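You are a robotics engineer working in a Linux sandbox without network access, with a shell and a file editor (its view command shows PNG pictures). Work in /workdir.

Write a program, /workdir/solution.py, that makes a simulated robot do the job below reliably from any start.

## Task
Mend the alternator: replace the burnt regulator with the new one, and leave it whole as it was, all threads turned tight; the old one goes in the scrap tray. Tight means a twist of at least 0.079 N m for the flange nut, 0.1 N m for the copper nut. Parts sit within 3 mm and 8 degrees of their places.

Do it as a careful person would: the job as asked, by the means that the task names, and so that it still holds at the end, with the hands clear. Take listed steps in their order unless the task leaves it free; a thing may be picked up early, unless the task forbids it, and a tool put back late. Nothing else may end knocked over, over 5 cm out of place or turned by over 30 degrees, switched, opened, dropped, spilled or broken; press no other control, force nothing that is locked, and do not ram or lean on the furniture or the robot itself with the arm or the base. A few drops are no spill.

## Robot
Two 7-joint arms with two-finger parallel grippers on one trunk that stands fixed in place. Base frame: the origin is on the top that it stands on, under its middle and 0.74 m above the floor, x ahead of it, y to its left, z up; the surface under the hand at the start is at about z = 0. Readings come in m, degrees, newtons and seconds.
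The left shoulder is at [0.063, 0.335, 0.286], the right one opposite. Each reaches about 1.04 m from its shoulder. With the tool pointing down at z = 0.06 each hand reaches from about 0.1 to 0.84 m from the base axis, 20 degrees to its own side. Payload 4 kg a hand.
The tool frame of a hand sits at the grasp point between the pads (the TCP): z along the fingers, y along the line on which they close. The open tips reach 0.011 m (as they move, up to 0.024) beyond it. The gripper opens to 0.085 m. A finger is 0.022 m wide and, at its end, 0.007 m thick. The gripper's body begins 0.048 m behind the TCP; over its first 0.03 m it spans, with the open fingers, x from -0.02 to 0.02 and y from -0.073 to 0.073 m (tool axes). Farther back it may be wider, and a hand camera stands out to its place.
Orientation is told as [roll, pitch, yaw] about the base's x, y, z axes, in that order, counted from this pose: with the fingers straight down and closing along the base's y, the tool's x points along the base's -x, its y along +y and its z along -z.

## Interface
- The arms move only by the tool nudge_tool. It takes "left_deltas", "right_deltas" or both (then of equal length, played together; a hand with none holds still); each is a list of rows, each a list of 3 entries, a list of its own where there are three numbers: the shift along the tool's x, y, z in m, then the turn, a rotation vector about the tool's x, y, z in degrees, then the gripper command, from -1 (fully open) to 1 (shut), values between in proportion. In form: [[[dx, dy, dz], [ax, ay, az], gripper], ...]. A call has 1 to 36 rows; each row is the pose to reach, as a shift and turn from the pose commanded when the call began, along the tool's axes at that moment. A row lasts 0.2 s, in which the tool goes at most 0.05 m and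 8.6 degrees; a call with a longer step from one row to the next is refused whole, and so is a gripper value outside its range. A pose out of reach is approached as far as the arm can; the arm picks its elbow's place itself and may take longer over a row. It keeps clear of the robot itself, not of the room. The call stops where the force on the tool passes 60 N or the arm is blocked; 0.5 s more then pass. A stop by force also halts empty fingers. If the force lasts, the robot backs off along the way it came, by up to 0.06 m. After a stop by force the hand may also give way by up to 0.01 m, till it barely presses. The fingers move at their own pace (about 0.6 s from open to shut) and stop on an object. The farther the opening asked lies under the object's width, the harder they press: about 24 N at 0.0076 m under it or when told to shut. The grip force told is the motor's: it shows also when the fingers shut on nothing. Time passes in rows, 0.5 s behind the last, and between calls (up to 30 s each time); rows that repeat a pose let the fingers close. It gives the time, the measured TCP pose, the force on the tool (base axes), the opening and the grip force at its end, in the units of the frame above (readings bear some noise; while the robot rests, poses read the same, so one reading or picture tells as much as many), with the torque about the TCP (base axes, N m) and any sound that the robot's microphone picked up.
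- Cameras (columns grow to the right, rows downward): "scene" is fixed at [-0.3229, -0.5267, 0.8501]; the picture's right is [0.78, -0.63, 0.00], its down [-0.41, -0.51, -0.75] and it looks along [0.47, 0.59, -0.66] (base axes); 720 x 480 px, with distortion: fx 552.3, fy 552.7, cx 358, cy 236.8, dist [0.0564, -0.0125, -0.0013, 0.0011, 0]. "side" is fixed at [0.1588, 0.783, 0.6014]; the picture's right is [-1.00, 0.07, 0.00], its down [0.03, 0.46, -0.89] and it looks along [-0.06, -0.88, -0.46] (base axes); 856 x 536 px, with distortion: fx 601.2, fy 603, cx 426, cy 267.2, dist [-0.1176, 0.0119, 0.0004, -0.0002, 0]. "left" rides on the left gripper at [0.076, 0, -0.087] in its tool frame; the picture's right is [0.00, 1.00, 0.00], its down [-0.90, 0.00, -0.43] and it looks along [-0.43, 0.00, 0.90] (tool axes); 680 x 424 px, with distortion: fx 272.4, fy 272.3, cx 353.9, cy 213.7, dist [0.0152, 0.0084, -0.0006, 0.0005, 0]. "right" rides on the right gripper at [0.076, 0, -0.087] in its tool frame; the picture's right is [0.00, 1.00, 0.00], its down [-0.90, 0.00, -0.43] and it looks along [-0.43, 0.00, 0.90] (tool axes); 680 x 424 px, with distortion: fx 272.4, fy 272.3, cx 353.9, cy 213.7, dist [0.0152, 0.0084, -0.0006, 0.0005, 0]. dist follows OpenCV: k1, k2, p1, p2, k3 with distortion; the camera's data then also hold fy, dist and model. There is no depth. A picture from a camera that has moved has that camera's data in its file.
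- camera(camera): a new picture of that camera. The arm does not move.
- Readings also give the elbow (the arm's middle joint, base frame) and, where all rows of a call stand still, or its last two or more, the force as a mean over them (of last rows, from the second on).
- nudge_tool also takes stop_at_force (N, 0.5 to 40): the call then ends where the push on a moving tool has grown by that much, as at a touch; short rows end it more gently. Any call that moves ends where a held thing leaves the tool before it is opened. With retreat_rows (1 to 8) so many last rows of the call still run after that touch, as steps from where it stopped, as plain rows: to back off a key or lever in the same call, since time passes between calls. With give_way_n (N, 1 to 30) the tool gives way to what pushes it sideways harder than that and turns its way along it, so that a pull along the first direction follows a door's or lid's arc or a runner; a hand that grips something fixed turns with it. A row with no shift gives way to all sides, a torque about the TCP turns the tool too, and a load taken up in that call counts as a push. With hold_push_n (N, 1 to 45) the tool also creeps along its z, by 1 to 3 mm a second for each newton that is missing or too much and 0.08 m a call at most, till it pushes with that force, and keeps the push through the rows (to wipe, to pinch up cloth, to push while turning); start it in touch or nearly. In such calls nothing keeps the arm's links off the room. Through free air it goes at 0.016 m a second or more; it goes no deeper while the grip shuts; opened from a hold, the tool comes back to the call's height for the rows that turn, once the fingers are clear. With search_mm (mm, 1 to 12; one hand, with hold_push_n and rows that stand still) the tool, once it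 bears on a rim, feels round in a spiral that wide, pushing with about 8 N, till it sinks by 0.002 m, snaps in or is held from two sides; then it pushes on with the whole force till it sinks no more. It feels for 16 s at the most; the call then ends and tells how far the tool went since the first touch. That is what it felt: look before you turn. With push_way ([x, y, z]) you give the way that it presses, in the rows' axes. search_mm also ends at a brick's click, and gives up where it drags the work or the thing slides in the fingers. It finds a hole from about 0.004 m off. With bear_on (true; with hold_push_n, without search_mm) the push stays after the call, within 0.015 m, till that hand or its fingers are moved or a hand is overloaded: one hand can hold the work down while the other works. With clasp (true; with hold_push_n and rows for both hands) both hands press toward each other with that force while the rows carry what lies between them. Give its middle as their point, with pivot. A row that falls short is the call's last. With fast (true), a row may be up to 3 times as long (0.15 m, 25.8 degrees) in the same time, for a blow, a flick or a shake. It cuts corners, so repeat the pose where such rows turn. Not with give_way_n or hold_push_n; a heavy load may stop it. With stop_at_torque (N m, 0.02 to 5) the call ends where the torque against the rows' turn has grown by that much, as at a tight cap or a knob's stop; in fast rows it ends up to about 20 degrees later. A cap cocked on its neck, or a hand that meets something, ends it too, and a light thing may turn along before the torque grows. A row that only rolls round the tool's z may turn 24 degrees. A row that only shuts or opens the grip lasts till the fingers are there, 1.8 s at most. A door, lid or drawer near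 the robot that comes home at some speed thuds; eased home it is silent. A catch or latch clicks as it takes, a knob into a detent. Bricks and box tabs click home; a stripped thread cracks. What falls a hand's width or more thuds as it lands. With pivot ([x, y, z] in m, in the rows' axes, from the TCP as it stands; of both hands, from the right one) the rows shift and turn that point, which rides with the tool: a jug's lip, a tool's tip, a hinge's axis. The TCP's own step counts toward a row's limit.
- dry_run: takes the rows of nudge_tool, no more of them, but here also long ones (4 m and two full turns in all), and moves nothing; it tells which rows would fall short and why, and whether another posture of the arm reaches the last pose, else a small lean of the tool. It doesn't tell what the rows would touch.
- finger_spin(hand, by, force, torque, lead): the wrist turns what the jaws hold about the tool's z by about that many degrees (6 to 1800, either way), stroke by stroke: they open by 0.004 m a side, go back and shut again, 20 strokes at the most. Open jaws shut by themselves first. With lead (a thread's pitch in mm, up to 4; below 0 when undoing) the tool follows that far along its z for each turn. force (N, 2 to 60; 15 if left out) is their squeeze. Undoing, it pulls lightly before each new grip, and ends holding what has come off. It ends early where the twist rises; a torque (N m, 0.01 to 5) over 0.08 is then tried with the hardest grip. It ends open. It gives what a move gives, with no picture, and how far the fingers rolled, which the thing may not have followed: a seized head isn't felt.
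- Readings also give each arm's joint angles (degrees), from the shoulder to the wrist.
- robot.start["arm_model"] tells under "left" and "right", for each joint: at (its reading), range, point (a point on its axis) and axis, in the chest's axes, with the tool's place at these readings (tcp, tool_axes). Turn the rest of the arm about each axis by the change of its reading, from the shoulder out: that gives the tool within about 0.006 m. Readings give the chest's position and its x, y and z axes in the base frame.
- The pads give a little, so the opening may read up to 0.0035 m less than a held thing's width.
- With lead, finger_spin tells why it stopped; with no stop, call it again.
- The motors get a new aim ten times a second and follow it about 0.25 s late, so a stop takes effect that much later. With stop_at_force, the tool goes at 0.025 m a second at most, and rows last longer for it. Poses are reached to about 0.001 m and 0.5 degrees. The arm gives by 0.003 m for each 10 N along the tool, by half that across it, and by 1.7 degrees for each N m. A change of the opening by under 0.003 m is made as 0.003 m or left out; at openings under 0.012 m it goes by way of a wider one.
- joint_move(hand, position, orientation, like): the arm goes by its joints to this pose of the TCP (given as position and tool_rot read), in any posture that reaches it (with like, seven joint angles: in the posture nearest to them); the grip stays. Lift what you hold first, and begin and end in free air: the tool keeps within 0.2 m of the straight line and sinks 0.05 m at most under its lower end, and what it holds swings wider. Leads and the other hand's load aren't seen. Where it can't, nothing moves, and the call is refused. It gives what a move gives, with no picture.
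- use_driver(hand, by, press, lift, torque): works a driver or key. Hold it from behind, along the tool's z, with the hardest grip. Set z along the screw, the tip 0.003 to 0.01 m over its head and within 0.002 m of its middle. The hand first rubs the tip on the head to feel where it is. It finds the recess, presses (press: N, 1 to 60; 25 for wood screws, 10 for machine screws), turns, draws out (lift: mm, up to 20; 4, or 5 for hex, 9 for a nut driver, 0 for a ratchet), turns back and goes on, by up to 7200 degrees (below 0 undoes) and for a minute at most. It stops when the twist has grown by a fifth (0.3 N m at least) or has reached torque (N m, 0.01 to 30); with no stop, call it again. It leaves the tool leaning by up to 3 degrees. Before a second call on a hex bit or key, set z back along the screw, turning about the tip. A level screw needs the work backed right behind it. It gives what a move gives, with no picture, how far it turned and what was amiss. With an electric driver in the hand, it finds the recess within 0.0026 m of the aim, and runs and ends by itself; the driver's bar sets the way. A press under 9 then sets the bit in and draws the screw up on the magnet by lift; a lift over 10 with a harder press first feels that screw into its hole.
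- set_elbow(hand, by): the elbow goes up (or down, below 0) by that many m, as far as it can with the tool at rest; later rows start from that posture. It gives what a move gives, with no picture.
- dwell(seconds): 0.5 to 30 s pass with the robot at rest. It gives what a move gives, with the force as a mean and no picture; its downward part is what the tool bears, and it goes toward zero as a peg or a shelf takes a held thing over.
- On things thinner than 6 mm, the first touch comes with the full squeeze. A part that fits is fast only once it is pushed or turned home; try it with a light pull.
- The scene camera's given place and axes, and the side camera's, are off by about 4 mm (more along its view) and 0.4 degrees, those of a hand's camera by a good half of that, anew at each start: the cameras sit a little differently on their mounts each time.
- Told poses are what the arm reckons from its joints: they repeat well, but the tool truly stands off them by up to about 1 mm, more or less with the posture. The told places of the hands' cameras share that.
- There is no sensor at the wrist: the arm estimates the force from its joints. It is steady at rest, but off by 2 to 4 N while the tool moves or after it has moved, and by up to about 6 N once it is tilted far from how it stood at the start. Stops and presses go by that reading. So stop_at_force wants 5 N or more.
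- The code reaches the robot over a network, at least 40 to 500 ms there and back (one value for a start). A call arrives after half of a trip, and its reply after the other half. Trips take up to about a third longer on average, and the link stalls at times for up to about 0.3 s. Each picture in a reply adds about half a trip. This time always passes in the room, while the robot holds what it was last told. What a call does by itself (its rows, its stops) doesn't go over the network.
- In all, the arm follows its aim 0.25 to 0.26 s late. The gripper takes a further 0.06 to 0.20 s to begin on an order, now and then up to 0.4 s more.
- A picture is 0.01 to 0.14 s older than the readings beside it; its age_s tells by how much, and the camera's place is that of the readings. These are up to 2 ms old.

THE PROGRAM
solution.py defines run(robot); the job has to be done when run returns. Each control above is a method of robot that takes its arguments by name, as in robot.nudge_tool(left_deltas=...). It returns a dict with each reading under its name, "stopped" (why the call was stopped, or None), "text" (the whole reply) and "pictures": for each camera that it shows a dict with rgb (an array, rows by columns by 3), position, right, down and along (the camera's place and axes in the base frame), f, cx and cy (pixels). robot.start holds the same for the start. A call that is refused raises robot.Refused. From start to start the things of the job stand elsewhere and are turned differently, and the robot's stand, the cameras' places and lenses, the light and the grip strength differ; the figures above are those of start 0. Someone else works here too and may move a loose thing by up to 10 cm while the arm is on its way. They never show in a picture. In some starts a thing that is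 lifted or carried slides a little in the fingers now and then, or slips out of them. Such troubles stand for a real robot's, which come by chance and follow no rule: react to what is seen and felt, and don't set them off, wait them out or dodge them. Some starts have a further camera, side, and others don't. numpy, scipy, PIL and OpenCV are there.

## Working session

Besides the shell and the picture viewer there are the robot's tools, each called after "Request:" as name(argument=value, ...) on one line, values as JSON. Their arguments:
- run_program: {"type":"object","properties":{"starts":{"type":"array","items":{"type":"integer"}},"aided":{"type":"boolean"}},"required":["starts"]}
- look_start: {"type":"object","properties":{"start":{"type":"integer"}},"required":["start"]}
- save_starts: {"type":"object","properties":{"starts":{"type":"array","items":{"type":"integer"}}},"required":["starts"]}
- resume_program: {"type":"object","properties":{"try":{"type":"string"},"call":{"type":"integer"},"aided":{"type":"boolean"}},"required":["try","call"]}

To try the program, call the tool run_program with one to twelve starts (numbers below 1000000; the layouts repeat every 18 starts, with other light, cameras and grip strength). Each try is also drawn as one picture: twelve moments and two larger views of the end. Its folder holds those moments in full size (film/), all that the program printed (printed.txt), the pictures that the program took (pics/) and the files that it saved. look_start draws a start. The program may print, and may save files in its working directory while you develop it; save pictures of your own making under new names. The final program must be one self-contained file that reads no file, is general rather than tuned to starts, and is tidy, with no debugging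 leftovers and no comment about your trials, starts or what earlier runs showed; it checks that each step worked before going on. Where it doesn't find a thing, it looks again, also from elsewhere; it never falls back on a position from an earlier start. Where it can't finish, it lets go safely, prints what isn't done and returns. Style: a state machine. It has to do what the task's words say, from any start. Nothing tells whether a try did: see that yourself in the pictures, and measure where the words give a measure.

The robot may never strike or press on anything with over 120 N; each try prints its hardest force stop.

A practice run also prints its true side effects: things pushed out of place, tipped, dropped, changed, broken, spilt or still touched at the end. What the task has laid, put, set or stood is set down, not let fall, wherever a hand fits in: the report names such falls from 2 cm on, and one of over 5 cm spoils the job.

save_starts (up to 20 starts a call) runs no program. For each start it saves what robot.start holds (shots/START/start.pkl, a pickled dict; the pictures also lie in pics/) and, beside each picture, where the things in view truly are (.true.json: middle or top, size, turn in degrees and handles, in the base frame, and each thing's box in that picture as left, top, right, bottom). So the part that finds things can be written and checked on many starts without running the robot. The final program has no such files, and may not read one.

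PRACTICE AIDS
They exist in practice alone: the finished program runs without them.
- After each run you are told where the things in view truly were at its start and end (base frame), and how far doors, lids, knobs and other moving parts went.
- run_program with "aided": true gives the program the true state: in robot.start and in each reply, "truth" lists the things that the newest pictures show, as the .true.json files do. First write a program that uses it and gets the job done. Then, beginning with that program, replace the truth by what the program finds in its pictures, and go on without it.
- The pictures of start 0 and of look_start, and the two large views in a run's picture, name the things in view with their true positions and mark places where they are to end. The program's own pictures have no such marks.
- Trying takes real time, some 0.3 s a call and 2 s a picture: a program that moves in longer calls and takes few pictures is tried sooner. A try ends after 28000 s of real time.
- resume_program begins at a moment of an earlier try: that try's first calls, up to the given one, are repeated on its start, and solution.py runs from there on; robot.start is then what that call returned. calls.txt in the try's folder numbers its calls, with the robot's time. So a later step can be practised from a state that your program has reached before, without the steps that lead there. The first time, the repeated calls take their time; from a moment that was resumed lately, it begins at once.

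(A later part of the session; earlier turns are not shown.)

```bash
cd /workdir; cat src/c_vision.py src/d_arm.py
```

```text
# ---------------------------------------------------------------------------- vision

def camera_pose(data):
    axes = np.array([data["right"], data["down"], data["along"]], float).T
    return motion(1000 * np.array(data["position"], float), Rotation.from_matrix(axes).as_rotvec(degrees=True))


class Picture:
    """A picture from a hand's camera, with its colours taken relative to the table's white."""

    def __init__(self, data, arm):
        self.arm, self.opening, self.told = arm, arm.opening, camera_pose(data)
        self.hand = self.told @ inverse(arm.mount)
        self.focus = np.array([data["f"], data.get("fy", data["f"])])
        self.centre = np.array([data["cx"], data["cy"]])
        self.distortion = np.array(data.get("dist", np.zeros(5)), float)
        rgb = np.asarray(data["rgb"], np.float32)[..., :3]
        some = rgb[::4, ::4].reshape(-1, 3)
        grey = some[some.min(1) >= 0.7 * some.max(1)]
        white = np.median(grey[grey.sum(1) >= np.percentile(grey.sum(1), 65)], axis=0)
        self.tone = cv2.GaussianBlur(rgb / white, (0, 0), 0.6)
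        self.size = np.array(rgb.shape[1::-1])

    @property
    def camera(self):
        return self.told @ self.arm.mount_error

    @property
    def eye(self):
        return self.camera[:3, 3]

    def project(self, points, camera=None):
        x, y, z = np.moveaxis(apply(inverse(self.camera if camera is None else camera), points), -1, 0)
        x, y = x / np.maximum(z, 1e-3), y / np.maximum(z, 1e-3)
        k1, k2, p1, p2, k3 = self.distortion
        r2 = np.minimum(x * x + y * y, 3)
        scale = 1 + r2 * (k1 + r2 * (k2 + r2 * k3)) + 2 * np.clip(p1 * y + p2 * x, -0.1, 0.1)
        return np.stack([x * scale + p2 * r2, y * scale + p1 * r2], -1) * self.focus + self.centre

    def pixel_at(self, pose):
        """How wide a pixel is at this pose."""
        return math.dist(self.eye, pose[:3, 3]) / self.focus[0]

    def sight_lines(self, pixels):
        flat = ((pixels - self.centre) / self.focus).reshape(-1, 1, 2)
        flat = cv2.undistortPoints(flat, np.eye(3), self.distortion).reshape(-1, 2)
        return level(flat, 1) @ self.camera[:3, :3].T

    def clear(self, screens=(), margin=2):
        """The pixels that show neither the fingers nor any of these solids."""
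        covered = np.zeros(self.size[::-1], np.uint8)
        if screens:
            columns, rows = (np.arange(1, size, 3) for size in self.size)
            ends = self.eye + 3000 * self.sight_lines(lattice(rows, columns)[:, ::-1])
            hit = np.any([solid.blocks(self.eye, ends, swell=2) for solid in screens], axis=0)
            covered = cv2.resize(hit.reshape(len(rows), -1).astype(np.uint8), tuple(self.size),
                                 interpolation=cv2.INTER_NEAREST)
        for solid in finger_solids(self.opening):
            corners = self.project(apply(self.hand, solid.corners)).round().astype(np.int32)
            cv2.fillConvexPoly(covered, cv2.convexHull(corners), 1)
        covered[[0, -1]] = covered[:, [0, -1]] = 1
        return cv2.dilate(covered, np.ones((2 * margin + 1,) * 2, np.uint8)) == 0

    def at(self, image, pixels):
        columns, rows = np.moveaxis(np.clip(pixels + 0.5, 0, self.size - 1).astype(int), -1, 0)
        return image[rows, columns]

    def colour(self, test, blur):
        return cv2.GaussianBlur(test(*np.moveaxis(self.tone, -1, 0)), (0, 0), blur)

    @cached_property
    def grain(self):
        """The way across the edge at each pixel, as a complex number with twice that angle."""
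        down, right = np.gradient(self.tone, axis=(0, 1))
        twice = ((right + 1j * down) ** 2).sum(2)
        distinct = ramp(np.sqrt(abs(twice) / (self.tone.mean(2) + 0.02)), 0.015, 0.06)
        return gaussian_filter(distinct * twice / (abs(twice) + 1e-9), 0.8)

    def nearest_edges(self, pixels, normals, reach):
        """How far along each normal the nearest strong edge lies, and how distinct it is."""
        steps = np.arange(-reach - 1, reach + 1.01, 0.25)
        across = pixels[:, None] + steps[:, None] * normals[:, None]
        along = normals[:, None, ::-1] * (1, -1)
        profile = sum(cv2.remap(self.tone, (across + side * along).astype(np.float32), None,
                                cv2.INTER_CUBIC) for side in (-1, 0, 1)) / 3
        slope = np.linalg.norm(profile[:, 4:] - profile[:, :-4], axis=2)
        slope /= np.sqrt(profile.mean((1, 2)) + 0.02)[:, None]
        before, here, after, steps = slope[:, :-2], slope[:, 1:-1], slope[:, 2:], steps[3:-3]
        peaks = (here >= before) & (here > after)
        best = np.arange(len(pixels)), (peaks * here * np.exp(-(steps / reach) ** 2)).argmax(1)
        bend = np.minimum(before[best] - 2 * here[best] + after[best], -1e-6)
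        shift = np.clip(0.5 * (before[best] - after[best]) / bend, -1, 1)
        return steps[best[1]] + 0.25 * shift, peaks[best] * ramp(here[best], 0.02, 0.1)


def find_pattern(pictures, pattern, xs, ys, screens, yaws=None):
    """The pose among those given at which the pattern agrees best, and how well (0 to 1)."""
    spots, places = np.vstack([pattern.inside, pattern.outside]), level(lattice(xs, ys), 0)
    layers = []
    for picture in pictures:
        clear = picture.clear(screens, margin=4)
        layers.append((picture, np.dstack([picture.colour(pattern.colour, pattern.blur) * clear, clear])))
    best = (-1, None)
    for yaw in pattern.yaws if yaws is None else yaws:
        points = places[:, None] + apply(frame(yaw=yaw), spots)
        sums = sum(picture.at(layer, picture.project(points)) for picture, layer in layers)
        share = sums[..., 0] / np.maximum(sums[..., 1], 1)
        score = share[:, :len(pattern.inside)].mean(1) - share[:, len(pattern.inside):].mean(1)
        if score.max() > best[0]:
            best = (score.max(), frame(*places[score.argmax()], yaw))
    return best[1], best[0]


def search(pictures, pattern, area, screens=()):
    """Looks for a pattern over an area (x from, x to, y from, y to), first coarsely, then finely."""
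    step = pattern.step
    pose, _ = find_pattern(pictures, pattern, np.arange(*area[:2], step), np.arange(*area[2:], step), screens)
    near = np.linspace(-1.5, 1.5, 13)
    yaws = yaw_of(pose) + near * (pattern.yaws[1] - pattern.yaws[0]) if len(pattern.yaws) > 1 else None
    return find_pattern(pictures, pattern, pose[0, 3] + step * near, pose[1, 3] + step * near, screens, yaws)


def shown_edges(picture, shape, pose, clear):
    """The shape's edge points that the picture shows, their pixels and the normals there."""
    points, tangents = shape.edges(apply(inverse(pose), picture.eye))
    pixels = picture.project(apply(pose, points))
    way = picture.project(apply(pose, points + tangents)) - pixels
    length = np.linalg.norm(way, axis=1)
    shown = picture.at(clear, pixels) & (length > 0.2)
    return points[shown], pixels[shown], way[shown, ::-1] * (1, -1) / length[shown, None]


def match_edges(picture, shape, poses, shifts):
    """Which of the poses, under which of the shifts, lays the shape best on the picture's edges."""
    clear = picture.clear()
    grain, best = picture.grain * clear, (-1.0, poses[0])
    for pose in poses:
        points, _, normals = shown_edges(picture, shape, pose, np.ones_like(clear))
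        every = max(1, len(points) // 100)
        pixels = picture.project(apply(pose, points[::every]) + shifts[:, None])
        agreement = (picture.at(grain, pixels) @ (normals[::every] @ (1, -1j)) ** 2).real
        scores = agreement / np.maximum(picture.at(clear, pixels).sum(1), 0.5 * pixels.shape[1] + 1)
        if scores.max() > best[0]:
            best = (scores.max(), motion(shifts[scores.argmax()]) @ pose)
    return best


def fit_edges(pictures, shape, guess, slack, axes=None, start=None, reaches=(4, 3, 2, 1.5), calibrate=False):
    """Moves a shape until its edges lie on those of the pictures.

    slack tells how uncertain the guess is along and about the axes (by default its own). With
    calibrate, the camera's place on the hand is mended too. Gives the pose and the share of
    the edges that are found.
    """
    axes, pose = (guess if given is None else given for given in (axes, start))
    arm, within = pictures[0].arm, inverse(axes) @ guess
    slack = np.r_[slack, (3, 3, 3, 0.4, 0.4, 0.4) if calibrate else np.zeros(6)]
    free, values, share = slack > 0, np.zeros(12), 0.0
    first_error, clears = arm.mount_error, [picture.clear() for picture in pictures]

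    def unpack(scaled):
        values[free] = scaled * slack[free]
        return axes @ motion(values[:3], values[3:6]) @ within, first_error @ motion(values[6:9], values[9:])

    def misses(scaled, marks):
        trial, error = unpack(scaled)
        return np.concatenate([
            ((picture.project(apply(trial, points), picture.told @ error) - pixels) * normals).sum(1)
            for picture, points, pixels, normals in marks])

    def costs(scaled, marks, weights, scale):
        miss = misses(scaled, marks) / scale
        tamed = scale * np.sign(miss) * np.sqrt(np.log1p(miss * miss))
        return np.r_[weights * tamed, 0.1 * math.sqrt(len(miss) / len(marks)) * scaled]

    step = inverse(axes) @ pose @ inverse(within)
    scaled = np.r_[step[:3, 3], turn_of(step), np.zeros(6)][free] / slack[free]
    for reach in reaches:
        marks, weights = [], []
        for picture, clear in zip(pictures, clears):
            points, pixels, normals = shown_edges(picture, shape, pose, clear)
            if len(points) >= 12:
                offsets, distinct = picture.nearest_edges(pixels, normals, reach)
                marks.append((picture, points, pixels + offsets[:, None] * normals, normals))
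                weights.extend(distinct)
        if not marks:
            return pose, 0.0
        weights = np.array(weights)
        scaled = least_squares(costs, scaled, args=(marks, weights, max(0.35, reach / 4)), max_nfev=8).x
        share = np.mean((weights > 0.25) & (np.abs(misses(scaled, marks)) < 0.9))
        pose, arm.mount_error = unpack(scaled)
    return pose, float(share)


def steps_within(reach, step):
    return step * np.arange(-round(reach / step), round(reach / step) + 1)


def turned_ways(picture, kind, pose, reach):
    """The pose, turned by up to so much, in steps that the picture tells apart."""
    step = math.degrees(2.5 * picture.pixel_at(pose) / kind.shape.radius)
    return [pose @ frame(yaw=yaw) for yaw in steps_within(0 if kind.round else min(reach, 180), step)]


def sight(picture, kind, guess, slack, axes=None, least=0.85):
    """The pose of a part that is within about three times the slack of the guess, or None."""
    axes = guess if axes is None else axes
    shifts = lattice(*(steps_within(3 * along, 1.6 * picture.pixel_at(guess)) for along in slack[:3]))
    poses = turned_ways(picture, kind, guess, 3 * slack[5])
    score, start = match_edges(picture, kind.shape, poses, shifts @ axes[:3, :3].T)
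    slack = np.r_[slack[:5], 0 if kind.round else slack[5]]
    pose, share = fit_edges([picture], kind.shape, guess, slack, axes, start)
    SEEN.append((score, share))
    return pose if score + share > least else None


def scan(picture, kind, places):
    """How well, and at which poses, something like a part shows among these places."""
    busy = picture.clear() & (cv2.blur(abs(picture.grain), (15, 15)) > 0.08)
    places, found = places[picture.at(busy, picture.project(places + (0, 0, 8)))], []
    tiles = np.unique(places // (48, 48, 80), axis=0, return_inverse=True)[1].ravel()
    for tile in np.unique(tiles):
        some = places[tiles == tile]
        poses = turned_ways(picture, kind, frame(*some[0]), 180)
        found.append(match_edges(picture, kind.shape, poses, some - some[0]))
    SEEN.append(sorted([round(f[0], 2) for f in found])[::-1][:4])
    return [(score, pose) for score, pose in found if score > 0.25]


SEEN = []


def bare_table(pictures, cells, screens):
    """Which cells of the table are seen with nothing on them."""
    seen, marked = np.zeros(len(cells), bool), np.zeros(len(cells), bool)
    for picture in pictures:
        tone = cv2.GaussianBlur(picture.tone, (0, 0), 1.0)
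        bright = tone.mean(2)
        slope = np.hypot(*np.gradient(bright)) / (bright + 0.1)
        plain = (slope < 0.035) & (bright > 0.3) & (np.ptp(tone, axis=2) < 0.4 * bright)
        pixels = picture.project(cells)
        shown = picture.at(picture.clear(screens, margin=6), pixels)
        seen |= shown
        marked |= shown & ~picture.at(cv2.erode(plain.astype(np.uint8), np.ones((3, 3))) > 0, pixels)
    return seen & ~marked


def cover_yaw(pictures, pose, marks):
    """The cover's pose, turned to where these bright marks on it show best."""
    turns = [pose @ frame(yaw=yaw) for yaw in range(360)]
    points = np.array([apply(turn, marks) for turn in turns])
    score = sum(picture.at((1 - picture.colour(dark, 3)) * picture.clear(), picture.project(points))
                for picture in pictures)
    return turns[int(np.argmax(score.sum(1)))]


def calibrate(close, far, guess):
    """Finds the alternator and the camera's true place on the hand from views all round it."""
    arm, (x, y) = close[0].arm, guess[:2, 3]
    arm.mount_error = np.eye(4)
    middles = [search([picture], COVER_PATTERN, (x - 24, x + 24, y - 24, y + 24))[0][:2, 3] for picture in close]
    terms = np.vstack([np.c_[np.eye(2), -picture.hand[:2, :2]] for picture in close])
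    x, y, *shift = np.linalg.lstsq(terms, np.ravel(middles), rcond=None)[0]
    arm.mount_error = motion((inverse(close[0].told) @ close[0].hand)[:3, :2] @ shift)
    pose = cover_yaw(close, frame(x, y), [*level(STUDS, COVER_TOP + 6), (*COVER_LABEL, COVER_TOP)])
    return fit_edges(close + far, whole_shape(), pose, (3, 3, 0, 0, 0, 5),
                     reaches=(7, 5, 4, 3, 2, 1.5, 1.5), calibrate=True)


# ---------------------------------------------------------------------------- the arms

SHUT, WIDE = 0.0, 85.0
TOOL_AXES = np.array([1, -1, -1])
WRIST_HEIGHT, WRIST_LIMIT, NEAREST, FARTHEST = 310, 150, 250, 715


class Arm:
    """One arm: its readings and its moves."""

    def __init__(self, robot, side):
        self.robot, self.side = robot, side
        self.sign = 1 if side == "left" else -1
        self.shoulder = np.array([60.0, 330.0 * self.sign, 286.0])
        self.read(robot.start)
        self.mount = inverse(self.pose) @ camera_pose(robot.start["pictures"][side])
        self.mount_error = np.eye(4)
        self.aim, self.jaws = self.pose, WIDE

    def read(self, reply):
        turn = Rotation.from_euler("xyz", reply[f"{self.side}_tool_rot"], degrees=True)
        self.pose = motion(1000 * np.array(reply[f"{self.side}_position"], float),
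                           turn.as_rotvec(degrees=True)) @ frame(yaw=180)
        self.opening = 1000 * reply[f"{self.side}_width"]
        self.stopped = reply.get("stopped")
        self.joints = np.array(reply[f"{self.side}_joint angles"], float)
        last_joint = -self.sign * self.joints[6]
        self.wrist = last_joint + wrap(self.wrist_at(self.pose) - last_joint)

    def look(self):
        return Picture(self.robot.camera(camera=self.side)["pictures"][self.side], self)

    def bearing(self, pose):
        x, y = pose[:2, 3] - self.shoulder[:2]
        return math.degrees(math.atan2(y, x))

    def wrist_at(self, pose):
        return wrap(yaw_of(pose) - self.bearing(pose))

    def with_wrist(self, pose, wrist):
        return frame(*pose[:3, 3], self.bearing(pose) + wrist)

    def reaches(self, pose):
        span = math.dist(apply(pose, (0, 0, WRIST_HEIGHT)), self.shoulder)
        return NEAREST <= span <= FARTHEST + 1 and abs(self.wrist_at(pose)) <= WRIST_LIMIT + 1

    def under_ceiling(self, pose):
        """The pose, lowered as far as the arm's length asks."""
        rest = math.sqrt(max(0.0, FARTHEST ** 2 - math.dist(pose[:2, 3], self.shoulder[:2]) ** 2))
        return at_height(pose, min(pose[2, 3], self.shoulder[2] - WRIST_HEIGHT + rest))

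    def line(self, start, end, step=45.0, turn_step=8.0):
        """Poses on a straight line, turning the way that the wrist allows."""
        turn = self.wrist_at(end) - self.wrist_at(start) + self.bearing(end) - self.bearing(start)
        shift, lean = end[:3, 3] - start[:3, 3], lean_of(end) - lean_of(start)
        count = math.ceil(max(0.1, np.linalg.norm(shift) / step, math.hypot(turn, *lean) / turn_step))
        return [motion(start[:3, 3] + share * shift, lean_of(start) + share * lean)
                @ frame(yaw=yaw_of(start) + share * turn) for share in np.arange(1, count + 1) / count]

    def lines(self, corners, step=45.0, turn_step=8.0):
        return [pose for start, end in zip(corners, corners[1:])
                for pose in self.line(start, end, step, turn_step)]

    def rows(self, poses, jaws):
        rows, last = [], np.zeros(3)
        for pose, width in zip(poses, jaws):
            step = inverse(self.aim) @ pose
            turn = turn_of(step)
            if np.linalg.norm(turn - last) > 180:
                turn *= 1 - 360 / np.linalg.norm(turn)
            last = turn
            rows.append([(step[:3, 3] * TOOL_AXES / 1000).tolist(), (turn * TOOL_AXES).tolist(),
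                         float(np.clip(1 - 2 * width / WIDE, -1, 1))])
        return {f"{self.side}_deltas": rows}

    def can_follow(self, poses):
        some = poses[::-1][::math.ceil(len(poses) / 30)][::-1]
        return "every row is in reach" in self.robot.dry_run(**self.rows(some, [self.jaws] * len(some)))

    def play(self, poses, jaws=None, touching=False, **options):
        """Runs through the poses with the jaws so wide at each; tells whether the last was reached."""
        jaws = jaws or [self.jaws] * len(poses)
        for first in range(0, len(poses), 36):
            some, widths = poses[first:first + 36], jaws[first:first + 36]
            self.read(self.robot.nudge_tool(**self.rows(some, widths), **options))
            self.jaws, miss = widths[-1], inverse(some[-1]) @ self.pose
            if self.stopped or np.linalg.norm(miss[:3, 3]) > 8:
                self.aim = self.pose
                return False
            self.aim = some[-1] if touching else some[-1] @ motion(0.4 * miss[:3, 3], 0.4 * turn_of(miss))
        return True

    def go(self, pose, step=45.0, **options):
        return self.play(self.line(self.aim, pose, step) + [pose], **options)

    def feel(self, pose, step=3.0, force=8.0):
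        """Goes slowly to a pose, or to the first touch on the way."""
        return self.go(pose, step, touching=True, stop_at_force=force)

    def set_jaws(self, width):
        self.play([self.aim], [width], touching=True)

    @staticmethod
    def rolled(start, turn, rise=0.0):
        count = max(1, math.ceil(abs(turn) / 23.5))
        return [start @ frame(z=rise * share, yaw=turn * share)
                for share in np.arange(1, count + 1) / count]

    def roll(self, turn, rise=0.0):
        return self.play(self.rolled(self.aim, turn, rise), touching=True)

    def unwind_wrist(self):
        if abs(self.wrist) > WRIST_LIMIT + 1:
            self.roll(math.copysign(WRIST_LIMIT - 5, self.wrist) - self.wrist)

    @property
    def twisted(self):
        """Whether the joints along the arm have wound up toward their ends."""
        return np.abs(self.joints[[0, 2, 4]]).max() > 145

    def untwist(self, wrist):
        """Takes the posture with those joints near their middles, by way of a lower elbow if need be."""
        pose, half = self.with_wrist(self.aim, wrist), self.sign * self.bearing(self.aim) / 2
        turn = Rotation.from_matrix((pose @ frame(yaw=180))[:3, :3]).as_euler("xyz", degrees=True)
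        for elbow in (-0.04, -0.04, 0.08):
            try:
                self.read(self.robot.joint_move(
                    hand=self.side, position=(pose[:3, 3] / 1000).tolist(), orientation=turn.tolist(),
                    like=[-half, 5, half, 80, 0, 95, -self.sign * wrist]))
                break
            except self.robot.Refused:
                self.read(self.robot.set_elbow(hand=self.side, by=elbow))
        self.aim = self.pose

    def regrip(self, turn, opening, at=None):
        """Opens, goes to a pose close by if one is given, rolls and shuts again."""
        poses = [self.aim] if at is None else [self.aim, at]
        poses += self.rolled(poses[-1], turn)
        return self.play(poses + poses[-1:], [opening] * len(poses) + [SHUT], touching=True)

    def spin(self, turn, lead, torque):
        """Lets the wrist turn a nut; tells whether the twist has stopped it."""
        self.read(self.robot.finger_spin(hand=self.side, by=turn, lead=lead, torque=torque))
        self.aim, self.jaws = self.pose, self.opening
        return bool(self.stopped)
```

```bash
cd /workdir; cat src/e_bench.py
```

```text
# ---------------------------------------------------------------------------- the bench

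@dataclass(eq=False)
class Grasp:
    """Where the hand takes a part, in the part's frame."""
    pose: np.ndarray
    width: float
    opening: float
    fits: bool = True

    def cramped(self, lean):
        """The same grasp with the jaws less wide, leant over the fingertips' lower corner."""
        corner = frame(11 * np.sign(lean), 0, -finger_reach(self.width))
        pose = self.pose @ frame(x=-4 * np.sign(lean)) @ corner @ motion(turn=(0, lean, 0)) @ inverse(corner)
        return Grasp(pose, self.width, self.width + 8, self.fits and lean == 0)


@dataclass(eq=False)
class Kind:
    """What parts of one kind share. travel is the way from clear of the studs to the seat."""
    shape: Shape
    bodies: tuple
    grasps: list
    travel: float
    symmetry: int = 360
    pitch: float = 0.0
    thread: float = 0.0

    @property
    def round(self):
        """Whether it may sit on its stud turned any way."""
        return self.symmetry < 360

    @cached_property
    def skin(self):
        return np.vstack([body.skin(8) for body in self.bodies])


def round_kind(shape, radius, height, width, grip_height, travel, symmetry=360, **more):
    grasps = [Grasp(frame(z=grip_height, yaw=30 + yaw), width, width + 14, fits=symmetry != 60 or yaw % 60 == 0)
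              for yaw in range(0, 360, 15)]
    return Kind(shape, (column(circle(0, 0, radius, 12), 0, height),), grasps, travel, symmetry, **more)


FLANGE_NUT = round_kind(nut_shape(14, 10, 6), 7, 8.5, 10.1, 26.5, 18, symmetry=60, pitch=1.0, thread=6.3)
COPPER_NUT = round_kind(nut_shape(17, 13, 8), 8.5, 9, 12.9, 26.5, 20, symmetry=60, pitch=1.25, thread=7.5)
BUSH = round_kind(bush_shape(), 10.5, 12, 20.9, 26, 32, symmetry=15)
COVER = round_kind(cover_shape(), 66, 48, 27.1, 57, 64)
GUARD = Kind(guard_shape(), (box((-17.5, 12.5), (-12.5, 12.5), (0, 23)),),
             [Grasp(frame(2, 0, 35, yaw), 24.7, 40) for yaw in (0, 180)]
             + [Grasp(frame(0, 0, 35, yaw), 24.7, 40, fits=False) for yaw in (22, 158, 202, 338)]
             + [Grasp(frame(-2.5, 0, 35, yaw), 29.9, 44, fits=False) for yaw in (90, 270)], 27)
REGULATOR = Kind(
    regulator_shape(), (box((-29.4, 16.5), (-21.6, 21.6), (0, 22)), box((-6.4, 6.4), (-46.4, 46.4), (0, 24))),
    [Grasp(frame(-20, 0, 25, yaw), 43.9, 57) for yaw in (0, 180)]
    + [Grasp(frame(-6.4, 0, 25, yaw), 46, 60, fits=False) for yaw in (90, 270)]
    + [Grasp(frame(-4.4, y, 25, yaw), 26.4, 40, fits=False) for y in (-24, 24) for yaw in (90, 270)], 45)


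class Place(enum.Enum):
    SEAT, HAND, LOOSE, TRAY, UNKNOWN = range(5)


@dataclass(eq=False)
class Part:
    """seat is in the alternator's frame. rise is how far a nut that is not tight stands above it."""
    name: str
    kind: Kind
    seat: np.ndarray
    place: Place = Place.SEAT
    pose: np.ndarray = None
    rise: float = None
    misses: list = field(default_factory=list)

    @property
    def on_top(self):
        """Whether it is on the alternator, in its seat or not."""
        return self.place is Place.SEAT or self.place is Place.LOOSE and self.pose[2, 3] > 100


@cache
def hand_skin(opening):
    return np.vstack([solid.skin(8) for solid in (*finger_solids(opening), *WRIST_SOLIDS)])


def gap(poses, points, obstacles):
    """The least distance from the obstacles that the points keep at all these poses."""
    points = np.vstack([apply(pose, points) for pose in poses]).astype(np.float32)
    low, high = points.min(0) - 30, points.max(0) + 30
    return min([solid.gap(points).min() for solid in obstacles
                if (solid.corners.max(0) > low).all() and (solid.corners.min(0) < high).all()] + [30])


class Bench:
    """What is known of the table and of what stands on it."""
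    CELL = 4
    XS, YS = np.arange(-40, 541, CELL), np.arange(-420, 421, CELL)
    CELLS = level(lattice(XS, YS), 0)

    def __init__(self, parts):
        self.parts = parts
        self.alternator = self.leaflet = self.tray = self.bare = None
        self.kept_free = []

    def on_alternator(self, solids):
        return [solid.moved(self.alternator) for solid in solids]

    def landmarks(self, alternator=True):
        """The big things, as far as they have been found."""
        solids = [*POST_SOLIDS, *(column(circle(60, y, 58, 12), 0, 340) for y in (-330, 330))]
        if alternator and self.alternator is not None:
            solids += self.on_alternator(ALTERNATOR_SOLIDS)
        if self.leaflet is not None:
            solids.append(LEAFLET_SOLID.moved(self.leaflet))
        if self.tray is not None:
            solids += [wall.moved(self.tray) for wall in TRAY_WALLS]
        return solids

    def lying(self, but=None):
        return [body.moved(part.pose) for part in self.parts for body in part.kind.bodies
                if part.place in (Place.LOOSE, Place.TRAY) and part is not but]

    def obstacles(self, but=None, alternator=True):
        return self.landmarks(alternator) + self.lying(but)

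    def ground(self, part, eye, top):
        """Places in view on which a lost part may lie, with the alternator's top so high."""
        plate, _, body, _ = self.on_alternator(ALTERNATOR_SOLIDS)
        open_cells = binary_dilation(self.bare.reshape(len(self.XS), -1), iterations=4).ravel()
        for solid in self.landmarks():
            open_cells |= solid.gap(self.CELLS) < 60
        cells = self.CELLS[open_cells & (np.linalg.norm(self.CELLS[:, :2] - eye[:2], axis=1) < 1.2 * eye[2])]
        places = (cells[:, None] + level(lattice((-1, 1), (-1, 1)), 0)).reshape(-1, 3)
        for solid, z in ((TRAY_SOLID.moved(self.tray), TRAY_FLOOR), (plate, 12), (body, top)):
            places[solid.gap(places + (0, 0, 1)) < 0, 2] = z
        for solid in self.obstacles(but=part):
            places = places[~solid.blocks(eye, places + (0, 0, 8), swell=-1) | (places[:, 2] == top)]
        return places[self.vacant(part, places, 4)]

    def vacant(self, part, places, margin):
        """Which of the places are not taken up by the other parts or the alternator's bolts."""
        solids = self.lying(but=part) + self.on_alternator(BOLT_SOLIDS)
        solids += self.on_alternator(TOP_SOLIDS) if part.kind.pitch else []
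        return np.all([solid.gap(places + (0, 0, 4)) > margin for solid in solids], axis=0)

    def was_bare(self, pose):
        return self.bare[np.linalg.norm(self.CELLS - pose[:3, 3], axis=1).argmin()] and pose[2, 3] < 1

    def room(self, arm, pose, opening, obstacles):
        """How clear the hand stays when it comes straight down to this pose."""
        if not (arm.reaches(pose) and arm.reaches(raised(pose, 60))):
            return -1
        return gap([raised(pose, by) for by in (0, 25, 60)], hand_skin(round(opening)), obstacles)

    def lookout(self, arm, pose, above):
        """A free pose of the hand, at least so high above this one, from which its camera sees it."""
        obstacles = self.obstacles()
        for more, back, wrist in itertools.product((0, 50, 110, 180), (-0.3, 0.3), (0, 60, -60, 120, -120)):
            hand = arm.with_wrist(raised(pose, above + more), wrist) @ frame(x=back * (above + more))
            if arm.reaches(hand) and gap([hand, raised(hand, 40)], hand_skin(WIDE), obstacles) >= 15:
                return hand
        return None

    def spots(self, arm, part, near):
        """Bare places for a part, the handiest first: for each, the poses in which it fits there."""
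        free = self.bare.copy()
        for solid in self.obstacles(but=part) + self.kept_free + [TRAY_SOLID.moved(self.tray)]:
            free &= solid.gap(self.CELLS + (0, 0, 4)) > 0
        free = np.pad(free.reshape(len(self.XS), -1), 1).astype(np.uint8)
        distance = self.CELL * cv2.distanceTransform(free, cv2.DIST_L2, 5)[1:-1, 1:-1]
        steps, yaws = self.CELL * np.arange(-17, 18), np.arange(0, 360, 15)
        spare = []
        for yaw in yaws:
            about = apply(frame(yaw=-yaw), level(lattice(steps, steps), 4))
            footprint = np.any([body.gap(about) < 1 for body in part.kind.bodies], axis=0)
            spare.append(cv2.erode(distance, footprint.reshape(len(steps), -1).astype(np.uint8)).ravel())
        spare, places = np.array(spare), self.CELLS[:, :2]
        span = np.linalg.norm(places - arm.shoulder[:2], axis=1)
        cost = np.linalg.norm(places - near[:2, 3], axis=1) - 12 * np.minimum(spare.max(0), 38)
        usable = ((spare.max(0) >= 8) & (span > NEAREST + 10) & (span < FARTHEST - 30)
                  & (places[:, 0] > 20) & (np.abs(places[:, 1]) <= arm.shoulder[1] + 10))
        while usable.any():
            best = np.where(usable, cost, np.inf).argmin()
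            usable &= np.linalg.norm(places - places[best], axis=1) > 15
            enough = spare[:, best] >= max(8, min(24, spare[:, best].max() - 4))
            yield [frame(*places[best], yaw=yaw) for yaw in yaws[enough]]

    def way(self, arm, goal, load=()):
        """A clear way up, across and down to the goal, as low as can be."""
        start, obstacles = arm.aim, self.obstacles()
        points = np.vstack([hand_skin(round(max(arm.opening, arm.jaws))), *load])
        lowest = max(start[2, 3], goal[2, 3], 100 if apart(start, goal) > 30 else 0)
        heights = np.arange(lowest, max(lowest, 400) + 1, 15)
        middle = frame(*(start[:3, 3] + goal[:3, 3]) / 2)
        for margin, ahead, z in itertools.product((10, 3), (None, 50, 110), heights):
            hubs = [] if ahead is None else [
                arm.with_wrist(frame(x=ahead) @ middle, arm.wrist_at(end)) for end in (start, goal)]
            corners = [at_height(corner, z) for corner in (start, *hubs, goal)]
            across = [arm.under_ceiling(pose) for pose in corners[:1] + arm.lines(corners, 22, 16)]
            if all(map(arm.reaches, across[1:])) and gap(across, points, obstacles) >= margin:
                across = [arm.under_ceiling(pose) for pose in corners[:1] + arm.lines(corners, 35, 7.5)]
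                poses = arm.lines([start, *across, goal])
                if arm.can_follow(poses):
                    return poses + [goal]
        raise Trouble("there is no clear way for the arm")
```

```bash
cd /workdir; sed -n 1,290p src/f_job.py
```

```text
# ---------------------------------------------------------------------------- the job

SURVEY_VIEWS = [frame(x, y, 380, -90) for x, y in ((330, 170), (305, -205), (120, -225), (170, 100))]
MORE_VIEWS = [frame(x, y, 330, -60) for x, y in ((250, -40), (150, -120), (200, 260), (400, 40))]
WORK_AREA = (-50, 560, -380, 380)
STROKE, HOVER = 240, 45
FEELERS = ((0, 0), (1.3, 0), (-1.3, 0), (0, 1.3), (0, -1.3), (2.6, 0), (-2.6, 0))
MOST_TROUBLES = 8


class State(enum.Enum):
    SURVEY, NEXT, TAKE_OFF, PICK_UP, PUT_ASIDE, SCRAP, FIT, TIGHTEN, SEARCH, BACK_OFF, INSPECT, DONE = range(12)


class Job:
    """The state machine. Each state is a method that does one step and names the next state."""

    def __init__(self, robot):
        self.left, self.right = Arm(robot, "left"), Arm(robot, "right")
        self.arm = self.right
        self.cover = Part("alternator cover", COVER, frame(z=COVER_SEAT))
        self.layers = [
            Part("copper nut", COPPER_NUT, frame(*TERMINAL, COVER_TOP + 12)),
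            Part("insulating bush", BUSH, frame(*TERMINAL, COVER_TOP)),
            *(Part("flange nut", FLANGE_NUT, frame(*stud, COVER_TOP)) for stud in STUDS),
            self.cover, Part("slip ring guard", GUARD, frame(z=HUB_TOP))]
        self.burnt = Part("burnt regulator", REGULATOR, frame(STUDS[0][0], 0, HUB_TOP))
        self.new = Part("new regulator", REGULATOR, self.burnt.seat, Place.UNKNOWN)
        self.bench = Bench([*self.layers, self.burnt, self.new])
        self.part = self.grasp = self.grip = None
        self.felt, self.trims = [], 0

    def run(self):
        state, troubles = State.SURVEY, collections.Counter()
        while state is not State.DONE:
            try:
                state = self.step(state)
            except (Trouble, self.arm.robot.Refused) as trouble:
                print(f"{self.part.name if self.part else 'survey'}: {trouble}")
                troubles[self.part] += 1
                if troubles[self.part] > MOST_TROUBLES:
                    return self.give_up()
                state = State.BACK_OFF
        print("The alternator is mended.")

    def step(self, state):
        return getattr(self, state.name.lower())()

    # ------------------------------------------------------------------------ states

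    def survey(self):
        arm, bench = self.use(self.left), self.bench
        views = [self.view(pose) for pose in SURVEY_VIEWS]
        bench.alternator = guess = self.find(views, "alternator", COVER_PATTERN, POST_SOLIDS)
        bench.leaflet = self.find(views, "leaflet", LEAFLET_PATTERN, bench.landmarks())
        close = [self.view(arm.with_wrist(at_height(guess, z), wrist) @ frame(x=-15))
                 for z, wrist in ((270, 0), (220, 120), (220, 0), (220, -120))]
        bench.alternator, share = calibrate(close, [views[0], views[3]], guess)
        if share < 0.55:
            raise Trouble("the alternator is not seen well")
        bench.tray = self.find(views, "scrap tray", TRAY_PATTERN, bench.landmarks())
        self.new.pose = self.find(views, "new regulator", REGULATOR_PATTERN, bench.landmarks())
        self.new.place = Place.LOOSE
        bench.bare = bare_table(views, bench.CELLS, bench.landmarks())
        for body in bench.lying():
            bench.bare |= body.gap(bench.CELLS) < 8
        bench.kept_free = [COVER.bodies[0].moved(self.parking(self.cover, COVER.grasps[0]))]
        return State.NEXT

    def next(self):
        if self.burnt.on_top:
            self.part = next(part for part in (*self.layers, self.burnt) if part.on_top)
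            return State.TAKE_OFF if self.part.place is Place.SEAT else State.PICK_UP
        if self.burnt.place is not Place.TRAY:
            self.part = self.burnt
            return State.PICK_UP
        for self.part in (self.new, *reversed(self.layers)):
            if self.part.place is not Place.SEAT:
                return State.PICK_UP
            if self.part.rise is not None:
                return State.TAKE_OFF
        return State.INSPECT

    def take_off(self):
        part = self.part
        self.use(self.left)
        if part.kind.pitch:
            self.unscrew()
        else:
            self.grasp = self.best_grasp(self.left, part.kind.grasps, self.seat(part))
            self.take(self.seat(part))
        self.lift()
        if part.kind.pitch:
            self.trim_camera()
        return self.errand()

    def pick_up(self):
        self.locate()
        self.take(self.part.pose)
        self.lift()
        return self.errand()

    def put_aside(self):
        if self.part is self.cover:
            self.bench.kept_free = []
        self.set_down(self.parking(self.part, self.grasp), Place.LOOSE)
        return State.NEXT

    def scrap(self):
        self.find_tray()
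        middle, obstacles = raised(self.bench.tray, TRAY_FLOOR), self.bench.obstacles()
        poses = [middle @ frame(yaw=yaw) @ frame(x=6) for yaw in range(0, 360, 15)]
        self.set_down(max(poses, key=lambda pose: self.merit(self.arm, pose, self.grasp, obstacles)), Place.TRAY)
        return State.NEXT

    def fit(self):
        arm, part, kind = self.arm, self.part, self.part.kind
        seat = self.seat(part)
        if kind.round:
            seat = arm.with_wrist(seat, STROKE / 2 if kind.pitch else 0) @ frame(yaw=-yaw_of(self.grip))
        self.travel(raised(seat @ self.grip, kind.travel))
        taken = self.grip
        for feeler in FEELERS:
            self.grip = self.seen_grip(taken)
            goal = raised(seat, kind.thread) @ self.grip @ frame(*feeler)
            arm.go(at_height(goal, self.clear_height()), step=10)
            arm.go(at_height(goal, self.clear_height()))
            arm.feel(raised(goal, -2))
            self.check_hold()
            if arm.pose[2, 3] < goal[2, 3] + (2.8 if kind.pitch else 5):
                break
            arm.go(at_height(arm.aim, self.clear_height()), step=5)
        else:
            raise Trouble("it does not go on")
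        part.place, part.pose = Place.SEAT, seat
        if kind.pitch:
            part.rise = kind.thread
            return State.TIGHTEN
        self.let_go()
        self.confirm_seat()
        return State.NEXT

    def tighten(self):
        arm, part, kind = self.arm, self.part, self.part.kind
        while part.rise > 1.3 * kind.pitch:
            self.stroke(-STROKE)
            self.regrip_nut(STROKE if part.rise > 1.3 * kind.pitch else STROKE / 2)
        for _ in range(5):
            if arm.spin(360, kind.pitch, 0.12):
                break
        part.rise = 0.0
        self.regrip_nut(60 * round(1 - arm.wrist / 60))
        self.find_flats()
        self.turn_till_jaws_part()
        self.let_go()
        self.confirm_seat()
        part.rise = None
        return State.NEXT

    def search(self):
        arm, part, bench = self.use(self.left), self.part, self.bench
        if part.pose[2, 3] > 100 and apart(part.pose, bench.alternator) < 120 and self.find_on_stud():
            return State.NEXT
        spots = [at_height(part.pose, 0) @ frame(*spot) for spot in [(0, 0), *circle(0, 0, 100, 4)]]
        around = [pose for spot in spots if (pose := bench.lookout(arm, spot, 220)) is not None]
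        for poses in (around, MORE_VIEWS + SURVEY_VIEWS):
            if any(map(self.recognise, self.likely_places([self.view(pose) for pose in poses]))):
                return State.NEXT
        raise Trouble("it is not to be found")

    def back_off(self):
        part = self.part
        if part is None:
            return State.SURVEY
        if part.place is Place.HAND:
            if self.holds():
                return State.PUT_ASIDE
            part.pose = self.arm.pose @ inverse(self.grip)
        elif part.place is Place.SEAT:
            part.pose = self.seat(part)
        elif part.place is Place.LOOSE:
            part.misses.append(part.pose)
        part.place = Place.UNKNOWN
        self.let_go()
        return State.SEARCH

    def inspect(self):
        self.use(self.left)
        self.part, in_tray = self.burnt, inverse(self.bench.tray) @ self.burnt.pose
        picture = self.find_tray()
        guesses = self.bench.tray @ in_tray, self.bench.tray @ frame(yaw=180) @ in_tray
        if all(sight(picture, REGULATOR, guess, (4, 4, 0, 0, 0, 5)) is None for guess in guesses):
            raise Trouble("it is not in the tray")
        self.withdraw()
        return State.DONE

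    def give_up(self):
        try:
            if self.part is not None and self.part.place is Place.HAND and self.holds():
                self.put_aside()
            elif self.part is not None:
                self.let_go()
            self.withdraw()
        except (Trouble, self.arm.robot.Refused) as trouble:
            print(f"Letting go: {trouble}")
        undone = [f"the {part.name} is not " + ("tight" if part.place is Place.SEAT else "in its place")
                  for part in (self.new, *self.layers) if part.place is not Place.SEAT or part.rise is not None]
        if self.burnt.place is not Place.TRAY:
            undone.append("the burnt regulator is not in the scrap tray")
        print("Not done: " + "; ".join(undone))

    # ------------------------------------------------------------------------ looking

    def view(self, pose):
        self.travel(pose)
        return self.arm.look()

    def find(self, views, name, pattern, screens, area=WORK_AREA):
        """Finds a thing by its colours in these pictures, to which more are added if need be."""
        for pose in [None, *MORE_VIEWS, *SURVEY_VIEWS]:
            if pose is not None:
                views.append(self.view(pose))
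            found, score = search(views, pattern, area, screens)
            SEEN.append((name, score))
            if score > 0.45:
                return found
        raise Trouble(f"the {name} is not to be seen")

    def find_tray(self):
        bench, (x, y) = self.bench, self.bench.tray[:2, 3]
        views = [self.view(bench.lookout(self.arm, bench.tray, 200))]
        area = (x - 120, x + 120, y - 120, y + 120)
        bench.tray = self.find(views, "scrap tray", TRAY_PATTERN, bench.on_alternator(ALTERNATOR_SOLIDS), area)
        return views[-1]

    def locate(self):
        """Brings a hand over the loose part, and follows it if it has been moved."""
        part = self.part
        for _ in range(4):
            self.choose_grasp()
            self.travel(raised(part.pose @ self.grasp.pose, HOVER), self.grasp.opening)
            slack = (3, 3, 0, 0, 0, 8) if abs(lean_of(part.pose)).max() < 0.01 else (2, 2, 2, 3, 3, 4)
            before, pose = part.pose, sight(self.arm.look(), part.kind, part.pose, slack)
            if pose is None:
                raise Trouble("it is not where it was")
            part.pose = pose
            if apart(pose, before) < 4 and angle_of(inverse(before) @ pose) < 8:
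                return
        raise Trouble("it is not seen clearly")

    def seen_grip(self, taken):
        """How the part sits in the fingers, in which it may have turned or slid down since it was taken."""
        self.check_hold()
        kind, picture = self.part.kind, self.arm.look()
        pads, expected = picture.hand @ frame(z=-18), picture.hand @ inverse(taken)
        for down in (1.5, 0.1):
            slack = (1.5, 0.2, down, 0, 0, 0) if kind.round else (1.5, 0.3, down, 2, 4, 4)
            pose = sight(picture, kind, expected, slack, pads)
            if pose is not None and (pose @ inverse(expected) @ pads)[2, 3] < pads[2, 3] + 0.8:
                return inverse(pose) @ picture.hand
        return taken

    def trim_camera(self):
        """Mends the camera's place by a nut that is known to be in the middle of the fingers."""
        arm, picture = self.arm, self.arm.look()
        pose = sight(picture, self.part.kind, picture.hand @ inverse(self.grip), (1, 1, 0, 0, 0, 0))
        if pose is not None and apart(pose, picture.hand) < 2.5:
            self.trims += 1
            shift = -(inverse(picture.hand) @ pose)[:2, 3] / self.trims
            arm.mount_error = inverse(arm.mount) @ frame(*shift) @ arm.mount @ arm.mount_error

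    def confirm_seat(self):
        part = self.part
        slack = (0.4, 0.4, 2.5, 0, 0, 0) if part.kind.round else (0.7, 0.7, 2, 2, 2, 4)
        pose = sight(self.arm.look(), part.kind, self.seat(part), slack)
        if pose is None or not self.sits(pose):
            raise Trouble("it does not sit in its place")

    def sits(self, pose):
        """Whether the part is seen in its seat. A picture tells a small part's height only roughly."""
        kind, miss = self.part.kind, inverse(self.seat(self.part)) @ pose
        return (np.linalg.norm(miss[:2, 3]) < 2.2 and abs(miss[2, 3]) < (3 if kind.shape.radius > 30 else 7)
                and (kind.round or angle_of(miss) < 5))

    def find_on_stud(self):
        """Looks whether the lost part is in its seat, or on the way down to it."""
        part, kind, seat = self.part, self.part.kind, self.seat(self.part)
        picture = self.view(self.bench.lookout(self.arm, seat, kind.grasps[0].pose[2, 3] + HOVER))
```

```bash
cd /workdir; sed -n 291,600p src/f_job.py
```

```text
        slack = (0.5, 0.5, 4, 0, 0, 0) if kind.round else (1.5, 1.5, 5, 4, 4, 6)
        pose = sight(picture, kind, raised(seat, 5), slack, least=1.35 if kind is GUARD else 1.1)
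        if pose is None or self.mistaken(pose):
            return False
        if kind.pitch:
            part.rise = np.clip(pose[2, 3] - seat[2, 3] - 0.5, 0, kind.thread)
        part.pose, part.place = pose, Place.SEAT if kind.pitch or self.sits(pose) else Place.LOOSE
        return True

    def likely_places(self, pictures):
        """Where the pictures show something like the lost part; what is new on the table comes first."""
        part, bench, likely = self.part, self.bench, []
        top = COVER_TOP if self.cover.place is Place.SEAT else HUB_TOP
        matches = [match for picture in pictures
                   for match in scan(picture, part.kind, bench.ground(part, picture.eye, top))]
        for _, pose in sorted(matches, key=lambda match: -match[0] - 0.2 * bench.was_bare(match[1])):
            if not self.mistaken(pose) and all(apart(pose, other) > 10 for other in likely):
                likely.append(pose)
        return likely[:5]

    def recognise(self, guess):
        """Looks closely whether the lost part lies here."""
        part, bench = self.part, self.bench
        lookout = bench.lookout(self.arm, guess, part.kind.grasps[0].pose[2, 3] + HOVER)
        if lookout is None:
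            return False
        slack = (2, 2, 0, 0, 0, 60) if guess[2, 3] != HUB_TOP else (3, 3, 5, 6, 6, 60)
        pose = sight(self.view(lookout), part.kind, guess, slack, least=1.1)
        if pose is None or self.mistaken(pose) or not bench.vacant(part, pose[None, :3, 3], 0):
            return False
        in_tray = part is self.burnt and TRAY_SOLID.moved(bench.tray).gap(apply(pose, part.kind.skin)).max() < 0
        part.pose, part.place = pose, Place.TRAY if in_tray else Place.LOOSE
        return True

    def mistaken(self, pose):
        """Whether the part has twice not been got from here."""
        return sum(math.dist(pose[:3, 3], miss[:3, 3]) < 8 for miss in self.part.misses) >= 2

    # ------------------------------------------------------------------------ handling

    def seat(self, part):
        return self.bench.alternator @ part.seat

    def clear_height(self):
        """The hand's height at which what it holds is clear of the studs."""
        return (self.seat(self.part) @ self.grip)[2, 3] + self.part.kind.travel

    def errand(self):
        """What is to be done with the part in the hand."""
        if self.part is self.burnt:
            return State.SCRAP if self.arm is self.left else State.PUT_ASIDE
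        ready = not self.burnt.on_top and self.grasp.fits and self.arm is self.left
        return State.FIT if ready else State.PUT_ASIDE

    def travel(self, goal, jaws=None):
        """Goes to a pose by a clear way, with what the hand holds."""
        arm, laden = self.arm, self.part is not None and self.part.place is Place.HAND
        if goal is None:
            raise Trouble("the arm cannot get there")
        load = [apply(inverse(self.grip), self.part.kind.skin)] if laden else []
        arm.jaws = arm.jaws if jaws is None else jaws
        arm.unwind_wrist()
        for _ in range(2):
            if arm.twisted:
                self.follow(self.bench.way(arm, arm.with_wrist(frame(280, 130 * arm.sign, 400), arm.wrist), load))
                arm.untwist(arm.wrist_at(goal))
            self.follow(self.bench.way(arm, goal, load))
            if not arm.twisted:
                break
        if laden:
            self.check_hold()

    def follow(self, poses):
        if not self.arm.play(poses):
            raise Trouble(f"the arm has not got there ({self.arm.stopped})")

    def withdraw(self):
        self.travel(self.arm.with_wrist(frame(300, 520 * self.arm.sign, 420), -35 * self.arm.sign), WIDE)

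    def use(self, arm):
        """Lets this arm do the work, with the other out of its way."""
        if arm is not self.arm:
            self.withdraw()
            self.arm = arm
        return arm

    def holds(self):
        return self.arm.jaws == SHUT and self.arm.opening > self.grasp.width - 3

    def check_hold(self):
        if not self.holds():
            raise Trouble("it has slipped out of the fingers")

    def merit(self, arm, pose, grasp, obstacles):
        """How good it is to hold a part so at this pose; below zero it cannot be done."""
        hand = pose @ grasp.pose
        room = self.bench.room(arm, hand, grasp.opening, obstacles)
        return -1 if room < 1.5 else 4 + min(room, 12) - abs(arm.wrist_at(hand)) / 50

    def best_grasp(self, arm, grasps, pose):
        """The best of these grasps for the part at this pose, or None."""
        part, bench = self.part, self.bench
        obstacles = bench.obstacles(but=part, alternator=not part.on_top)
        if part.on_top and part.kind.round and apart(pose, self.seat(part)) > 5:
            obstacles += bench.on_alternator(TOP_SOLIDS)
        round_seat = bench.landmarks(alternator=False)

        def worth(grasp):
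            here = self.merit(arm, pose, grasp, obstacles)
            if here < 0 or not grasp.fits or arm is self.right:
                return here
            there = 0 if part.kind.round else self.merit(arm, self.seat(part), grasp, round_seat)
            return 20 + here + 2 * there if there >= 0 else -1

        best = max(grasps, key=worth)
        return best if worth(best) >= 0 else None

    def choose_grasp(self):
        """Settles which arm takes the part up, and how."""
        plain = self.part.kind.grasps
        cramped = [[grasp.cramped(lean) for grasp in plain for lean in {-by, by}] for by in (0, 15, 30, 45)]
        for grasps, arm in itertools.product((plain, *cramped), (self.left, self.right)):
            if grasp := self.best_grasp(arm, grasps, self.part.pose):
                self.use(arm)
                self.grasp = grasp
                return
        raise Trouble("no hand can get at it")

    def parking(self, part, grasp):
        """A pose on the table at which the part can be set down and taken up again."""
        obstacles = self.bench.obstacles(but=part)
        again = grasp if grasp.fits else part.kind.grasps[0]
        near = part.pose if part is self.new else self.seat(part)
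        for least in (12, 6):
            for poses in self.bench.spots(self.left, part, near):
                merits = [min(self.merit(arm, pose, one, obstacles)
                              for arm, one in {(self.arm, grasp), (self.left, again)}) for pose in poses]
                if max(merits) >= least:
                    return poses[np.argmax(merits)]
        raise Trouble("there is no room for it on the table")

    def take(self, pose):
        """Comes down on the part at this pose and shuts the fingers on it."""
        arm, part, grasp = self.arm, self.part, self.grasp
        hand = pose @ grasp.pose
        self.travel(raised(hand, 30), grasp.opening)
        if not arm.feel(hand, step=5):
            raise Trouble("the fingers have met something")
        arm.set_jaws(SHUT)
        if part.kind.pitch:
            self.find_flats()
        if abs(arm.opening - grasp.width) > 2:
            raise Trouble("the fingers have not taken it")
        part.misses.clear()
        x, _, z = (inverse(hand) @ arm.pose)[:3, 3]
        self.grip = grasp.pose @ frame(x, 0, z)

    def lift(self):
        """Lifts the part in the fingers clear of what it is on."""
        arm, part, start = self.arm, self.part, self.arm.aim
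        height = max(self.clear_height(), start[2, 3] + 5) if part.on_top else start[2, 3] + 20
        part.place, part.rise = Place.HAND, None
        lifted = arm.feel(at_height(start, height), step=5, force=15)
        self.check_hold()
        if not lifted:
            arm.feel(start)
            self.let_go()
            raise Trouble("it does not come off")

    def set_down(self, pose, place):
        arm, part, bench = self.arm, self.part, self.bench
        hand = pose @ self.grip
        self.travel(raised(hand, 35))
        arm.feel(raised(hand, -1), step=5, force=7)
        self.check_hold()
        if arm.pose[2, 3] > hand[2, 3] + 10:
            bench.bare &= np.linalg.norm(bench.CELLS - pose[:3, 3], axis=1) > part.kind.shape.radius + 10
            raise Trouble("something is in the way of setting it down")
        held = arm.pose @ inverse(self.grip)
        part.pose, part.place = frame(*held[:2, 3], pose[2, 3], yaw_of(held)), place
        self.let_go()
        seen = sight(arm.look(), part.kind, part.pose, (2, 2, 0, 0, 0, 4))
        if seen is None:
            raise Trouble("it does not lie where it was set down")
        part.pose = seen

    def let_go(self):
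        arm = self.arm
        arm.set_jaws(max(self.grasp.opening if self.grasp else WIDE, arm.jaws))
        arm.go(arm.under_ceiling(raised(arm.aim, HOVER)), step=15)

    # ------------------------------------------------------------------------ nuts

    def nut_pose(self):
        return raised(self.seat(self.part), self.part.rise or 0)

    def regrip_nut(self, turn):
        place = (self.nut_pose() @ self.grasp.pose)[:3, 3]
        if not self.arm.regrip(turn, self.grasp.opening, frame(*place, yaw_of(self.arm.aim))):
            raise Trouble(f"the wrist has been stopped ({self.arm.stopped})")
        self.check_hold()

    def feel_stud(self):
        """Mends the alternator's place by where the jaws are drawn when they hold a nut on its stud."""
        across, middle = self.arm.pose[:2, 1], self.bench.alternator[:2, 3]
        self.felt.append((across, across @ (self.arm.pose[:2, 3] - self.seat(self.part)[:2, 3] + middle)))
        ways, places = map(np.array, zip(*self.felt))
        middle += np.linalg.solve(ways.T @ ways + 0.5 * np.eye(2), ways.T @ (places - ways @ middle))

    def find_flats(self):
        """Regrips until the jaws lie on two flats."""
        arm, grasp = self.arm, self.grasp
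        turn = math.copysign(17, -arm.wrist_at(arm.aim))
        for _ in range(6):
            if arm.opening < grasp.width + 0.55:
                return
            if arm.opening > 1.16 * grasp.width + 0.6:
                arm.set_jaws(grasp.opening)
                arm.go(raised(arm.aim, 1.5), touching=True)
                arm.set_jaws(SHUT)
            else:
                arm.regrip(turn, grasp.opening)
        raise Trouble("the jaws do not find its flats")

    def stroke(self, turn):
        part = self.part
        rise = min((part.rise or 0) + part.kind.pitch * turn / 360, part.kind.thread + 0.7)
        if not self.arm.roll(turn, rise - (part.rise or 0)):
            raise Trouble(f"the turn has been stopped ({self.arm.stopped})")
        part.rise = rise

    def turn_till_jaws_part(self):
        """Turns on until the nut's corners force the jaws apart, which takes more than the twist asked."""
        flats = self.arm.opening
        for _ in range(24):
            self.arm.roll(-5)
            flats = min(flats, self.arm.opening)
            if self.arm.opening > flats + 0.65:
                return
        raise Trouble("it does not get tight")

    def comes_free(self):
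        """Tries with a light pull whether the nut is off its thread."""
        arm, before = self.arm, self.arm.aim
        height = arm.pose[2, 3]
        arm.go(raised(before, 3), touching=True)
        if arm.pose[2, 3] > height + 1.6:
            return True
        arm.go(before, touching=True)
        return False

    def unscrew(self):
        arm, part, nut = self.arm, self.part, self.nut_pose()
        self.grasp = min((grasp for grasp in part.kind.grasps if grasp.fits),
                         key=lambda grasp: abs(arm.wrist_at(nut @ grasp.pose) + STROKE / 2))
        self.take(nut)
        self.grip = self.grasp.pose
        for _ in range(16):
            self.stroke(STROKE)
            if part.rise > part.kind.thread - 1.2 * part.kind.pitch and self.comes_free():
                return
            self.feel_stud()
            self.regrip_nut(-STROKE)
            self.feel_stud()
        raise Trouble("it does not come off its thread")


def run(robot):
    Job(robot).run()
```

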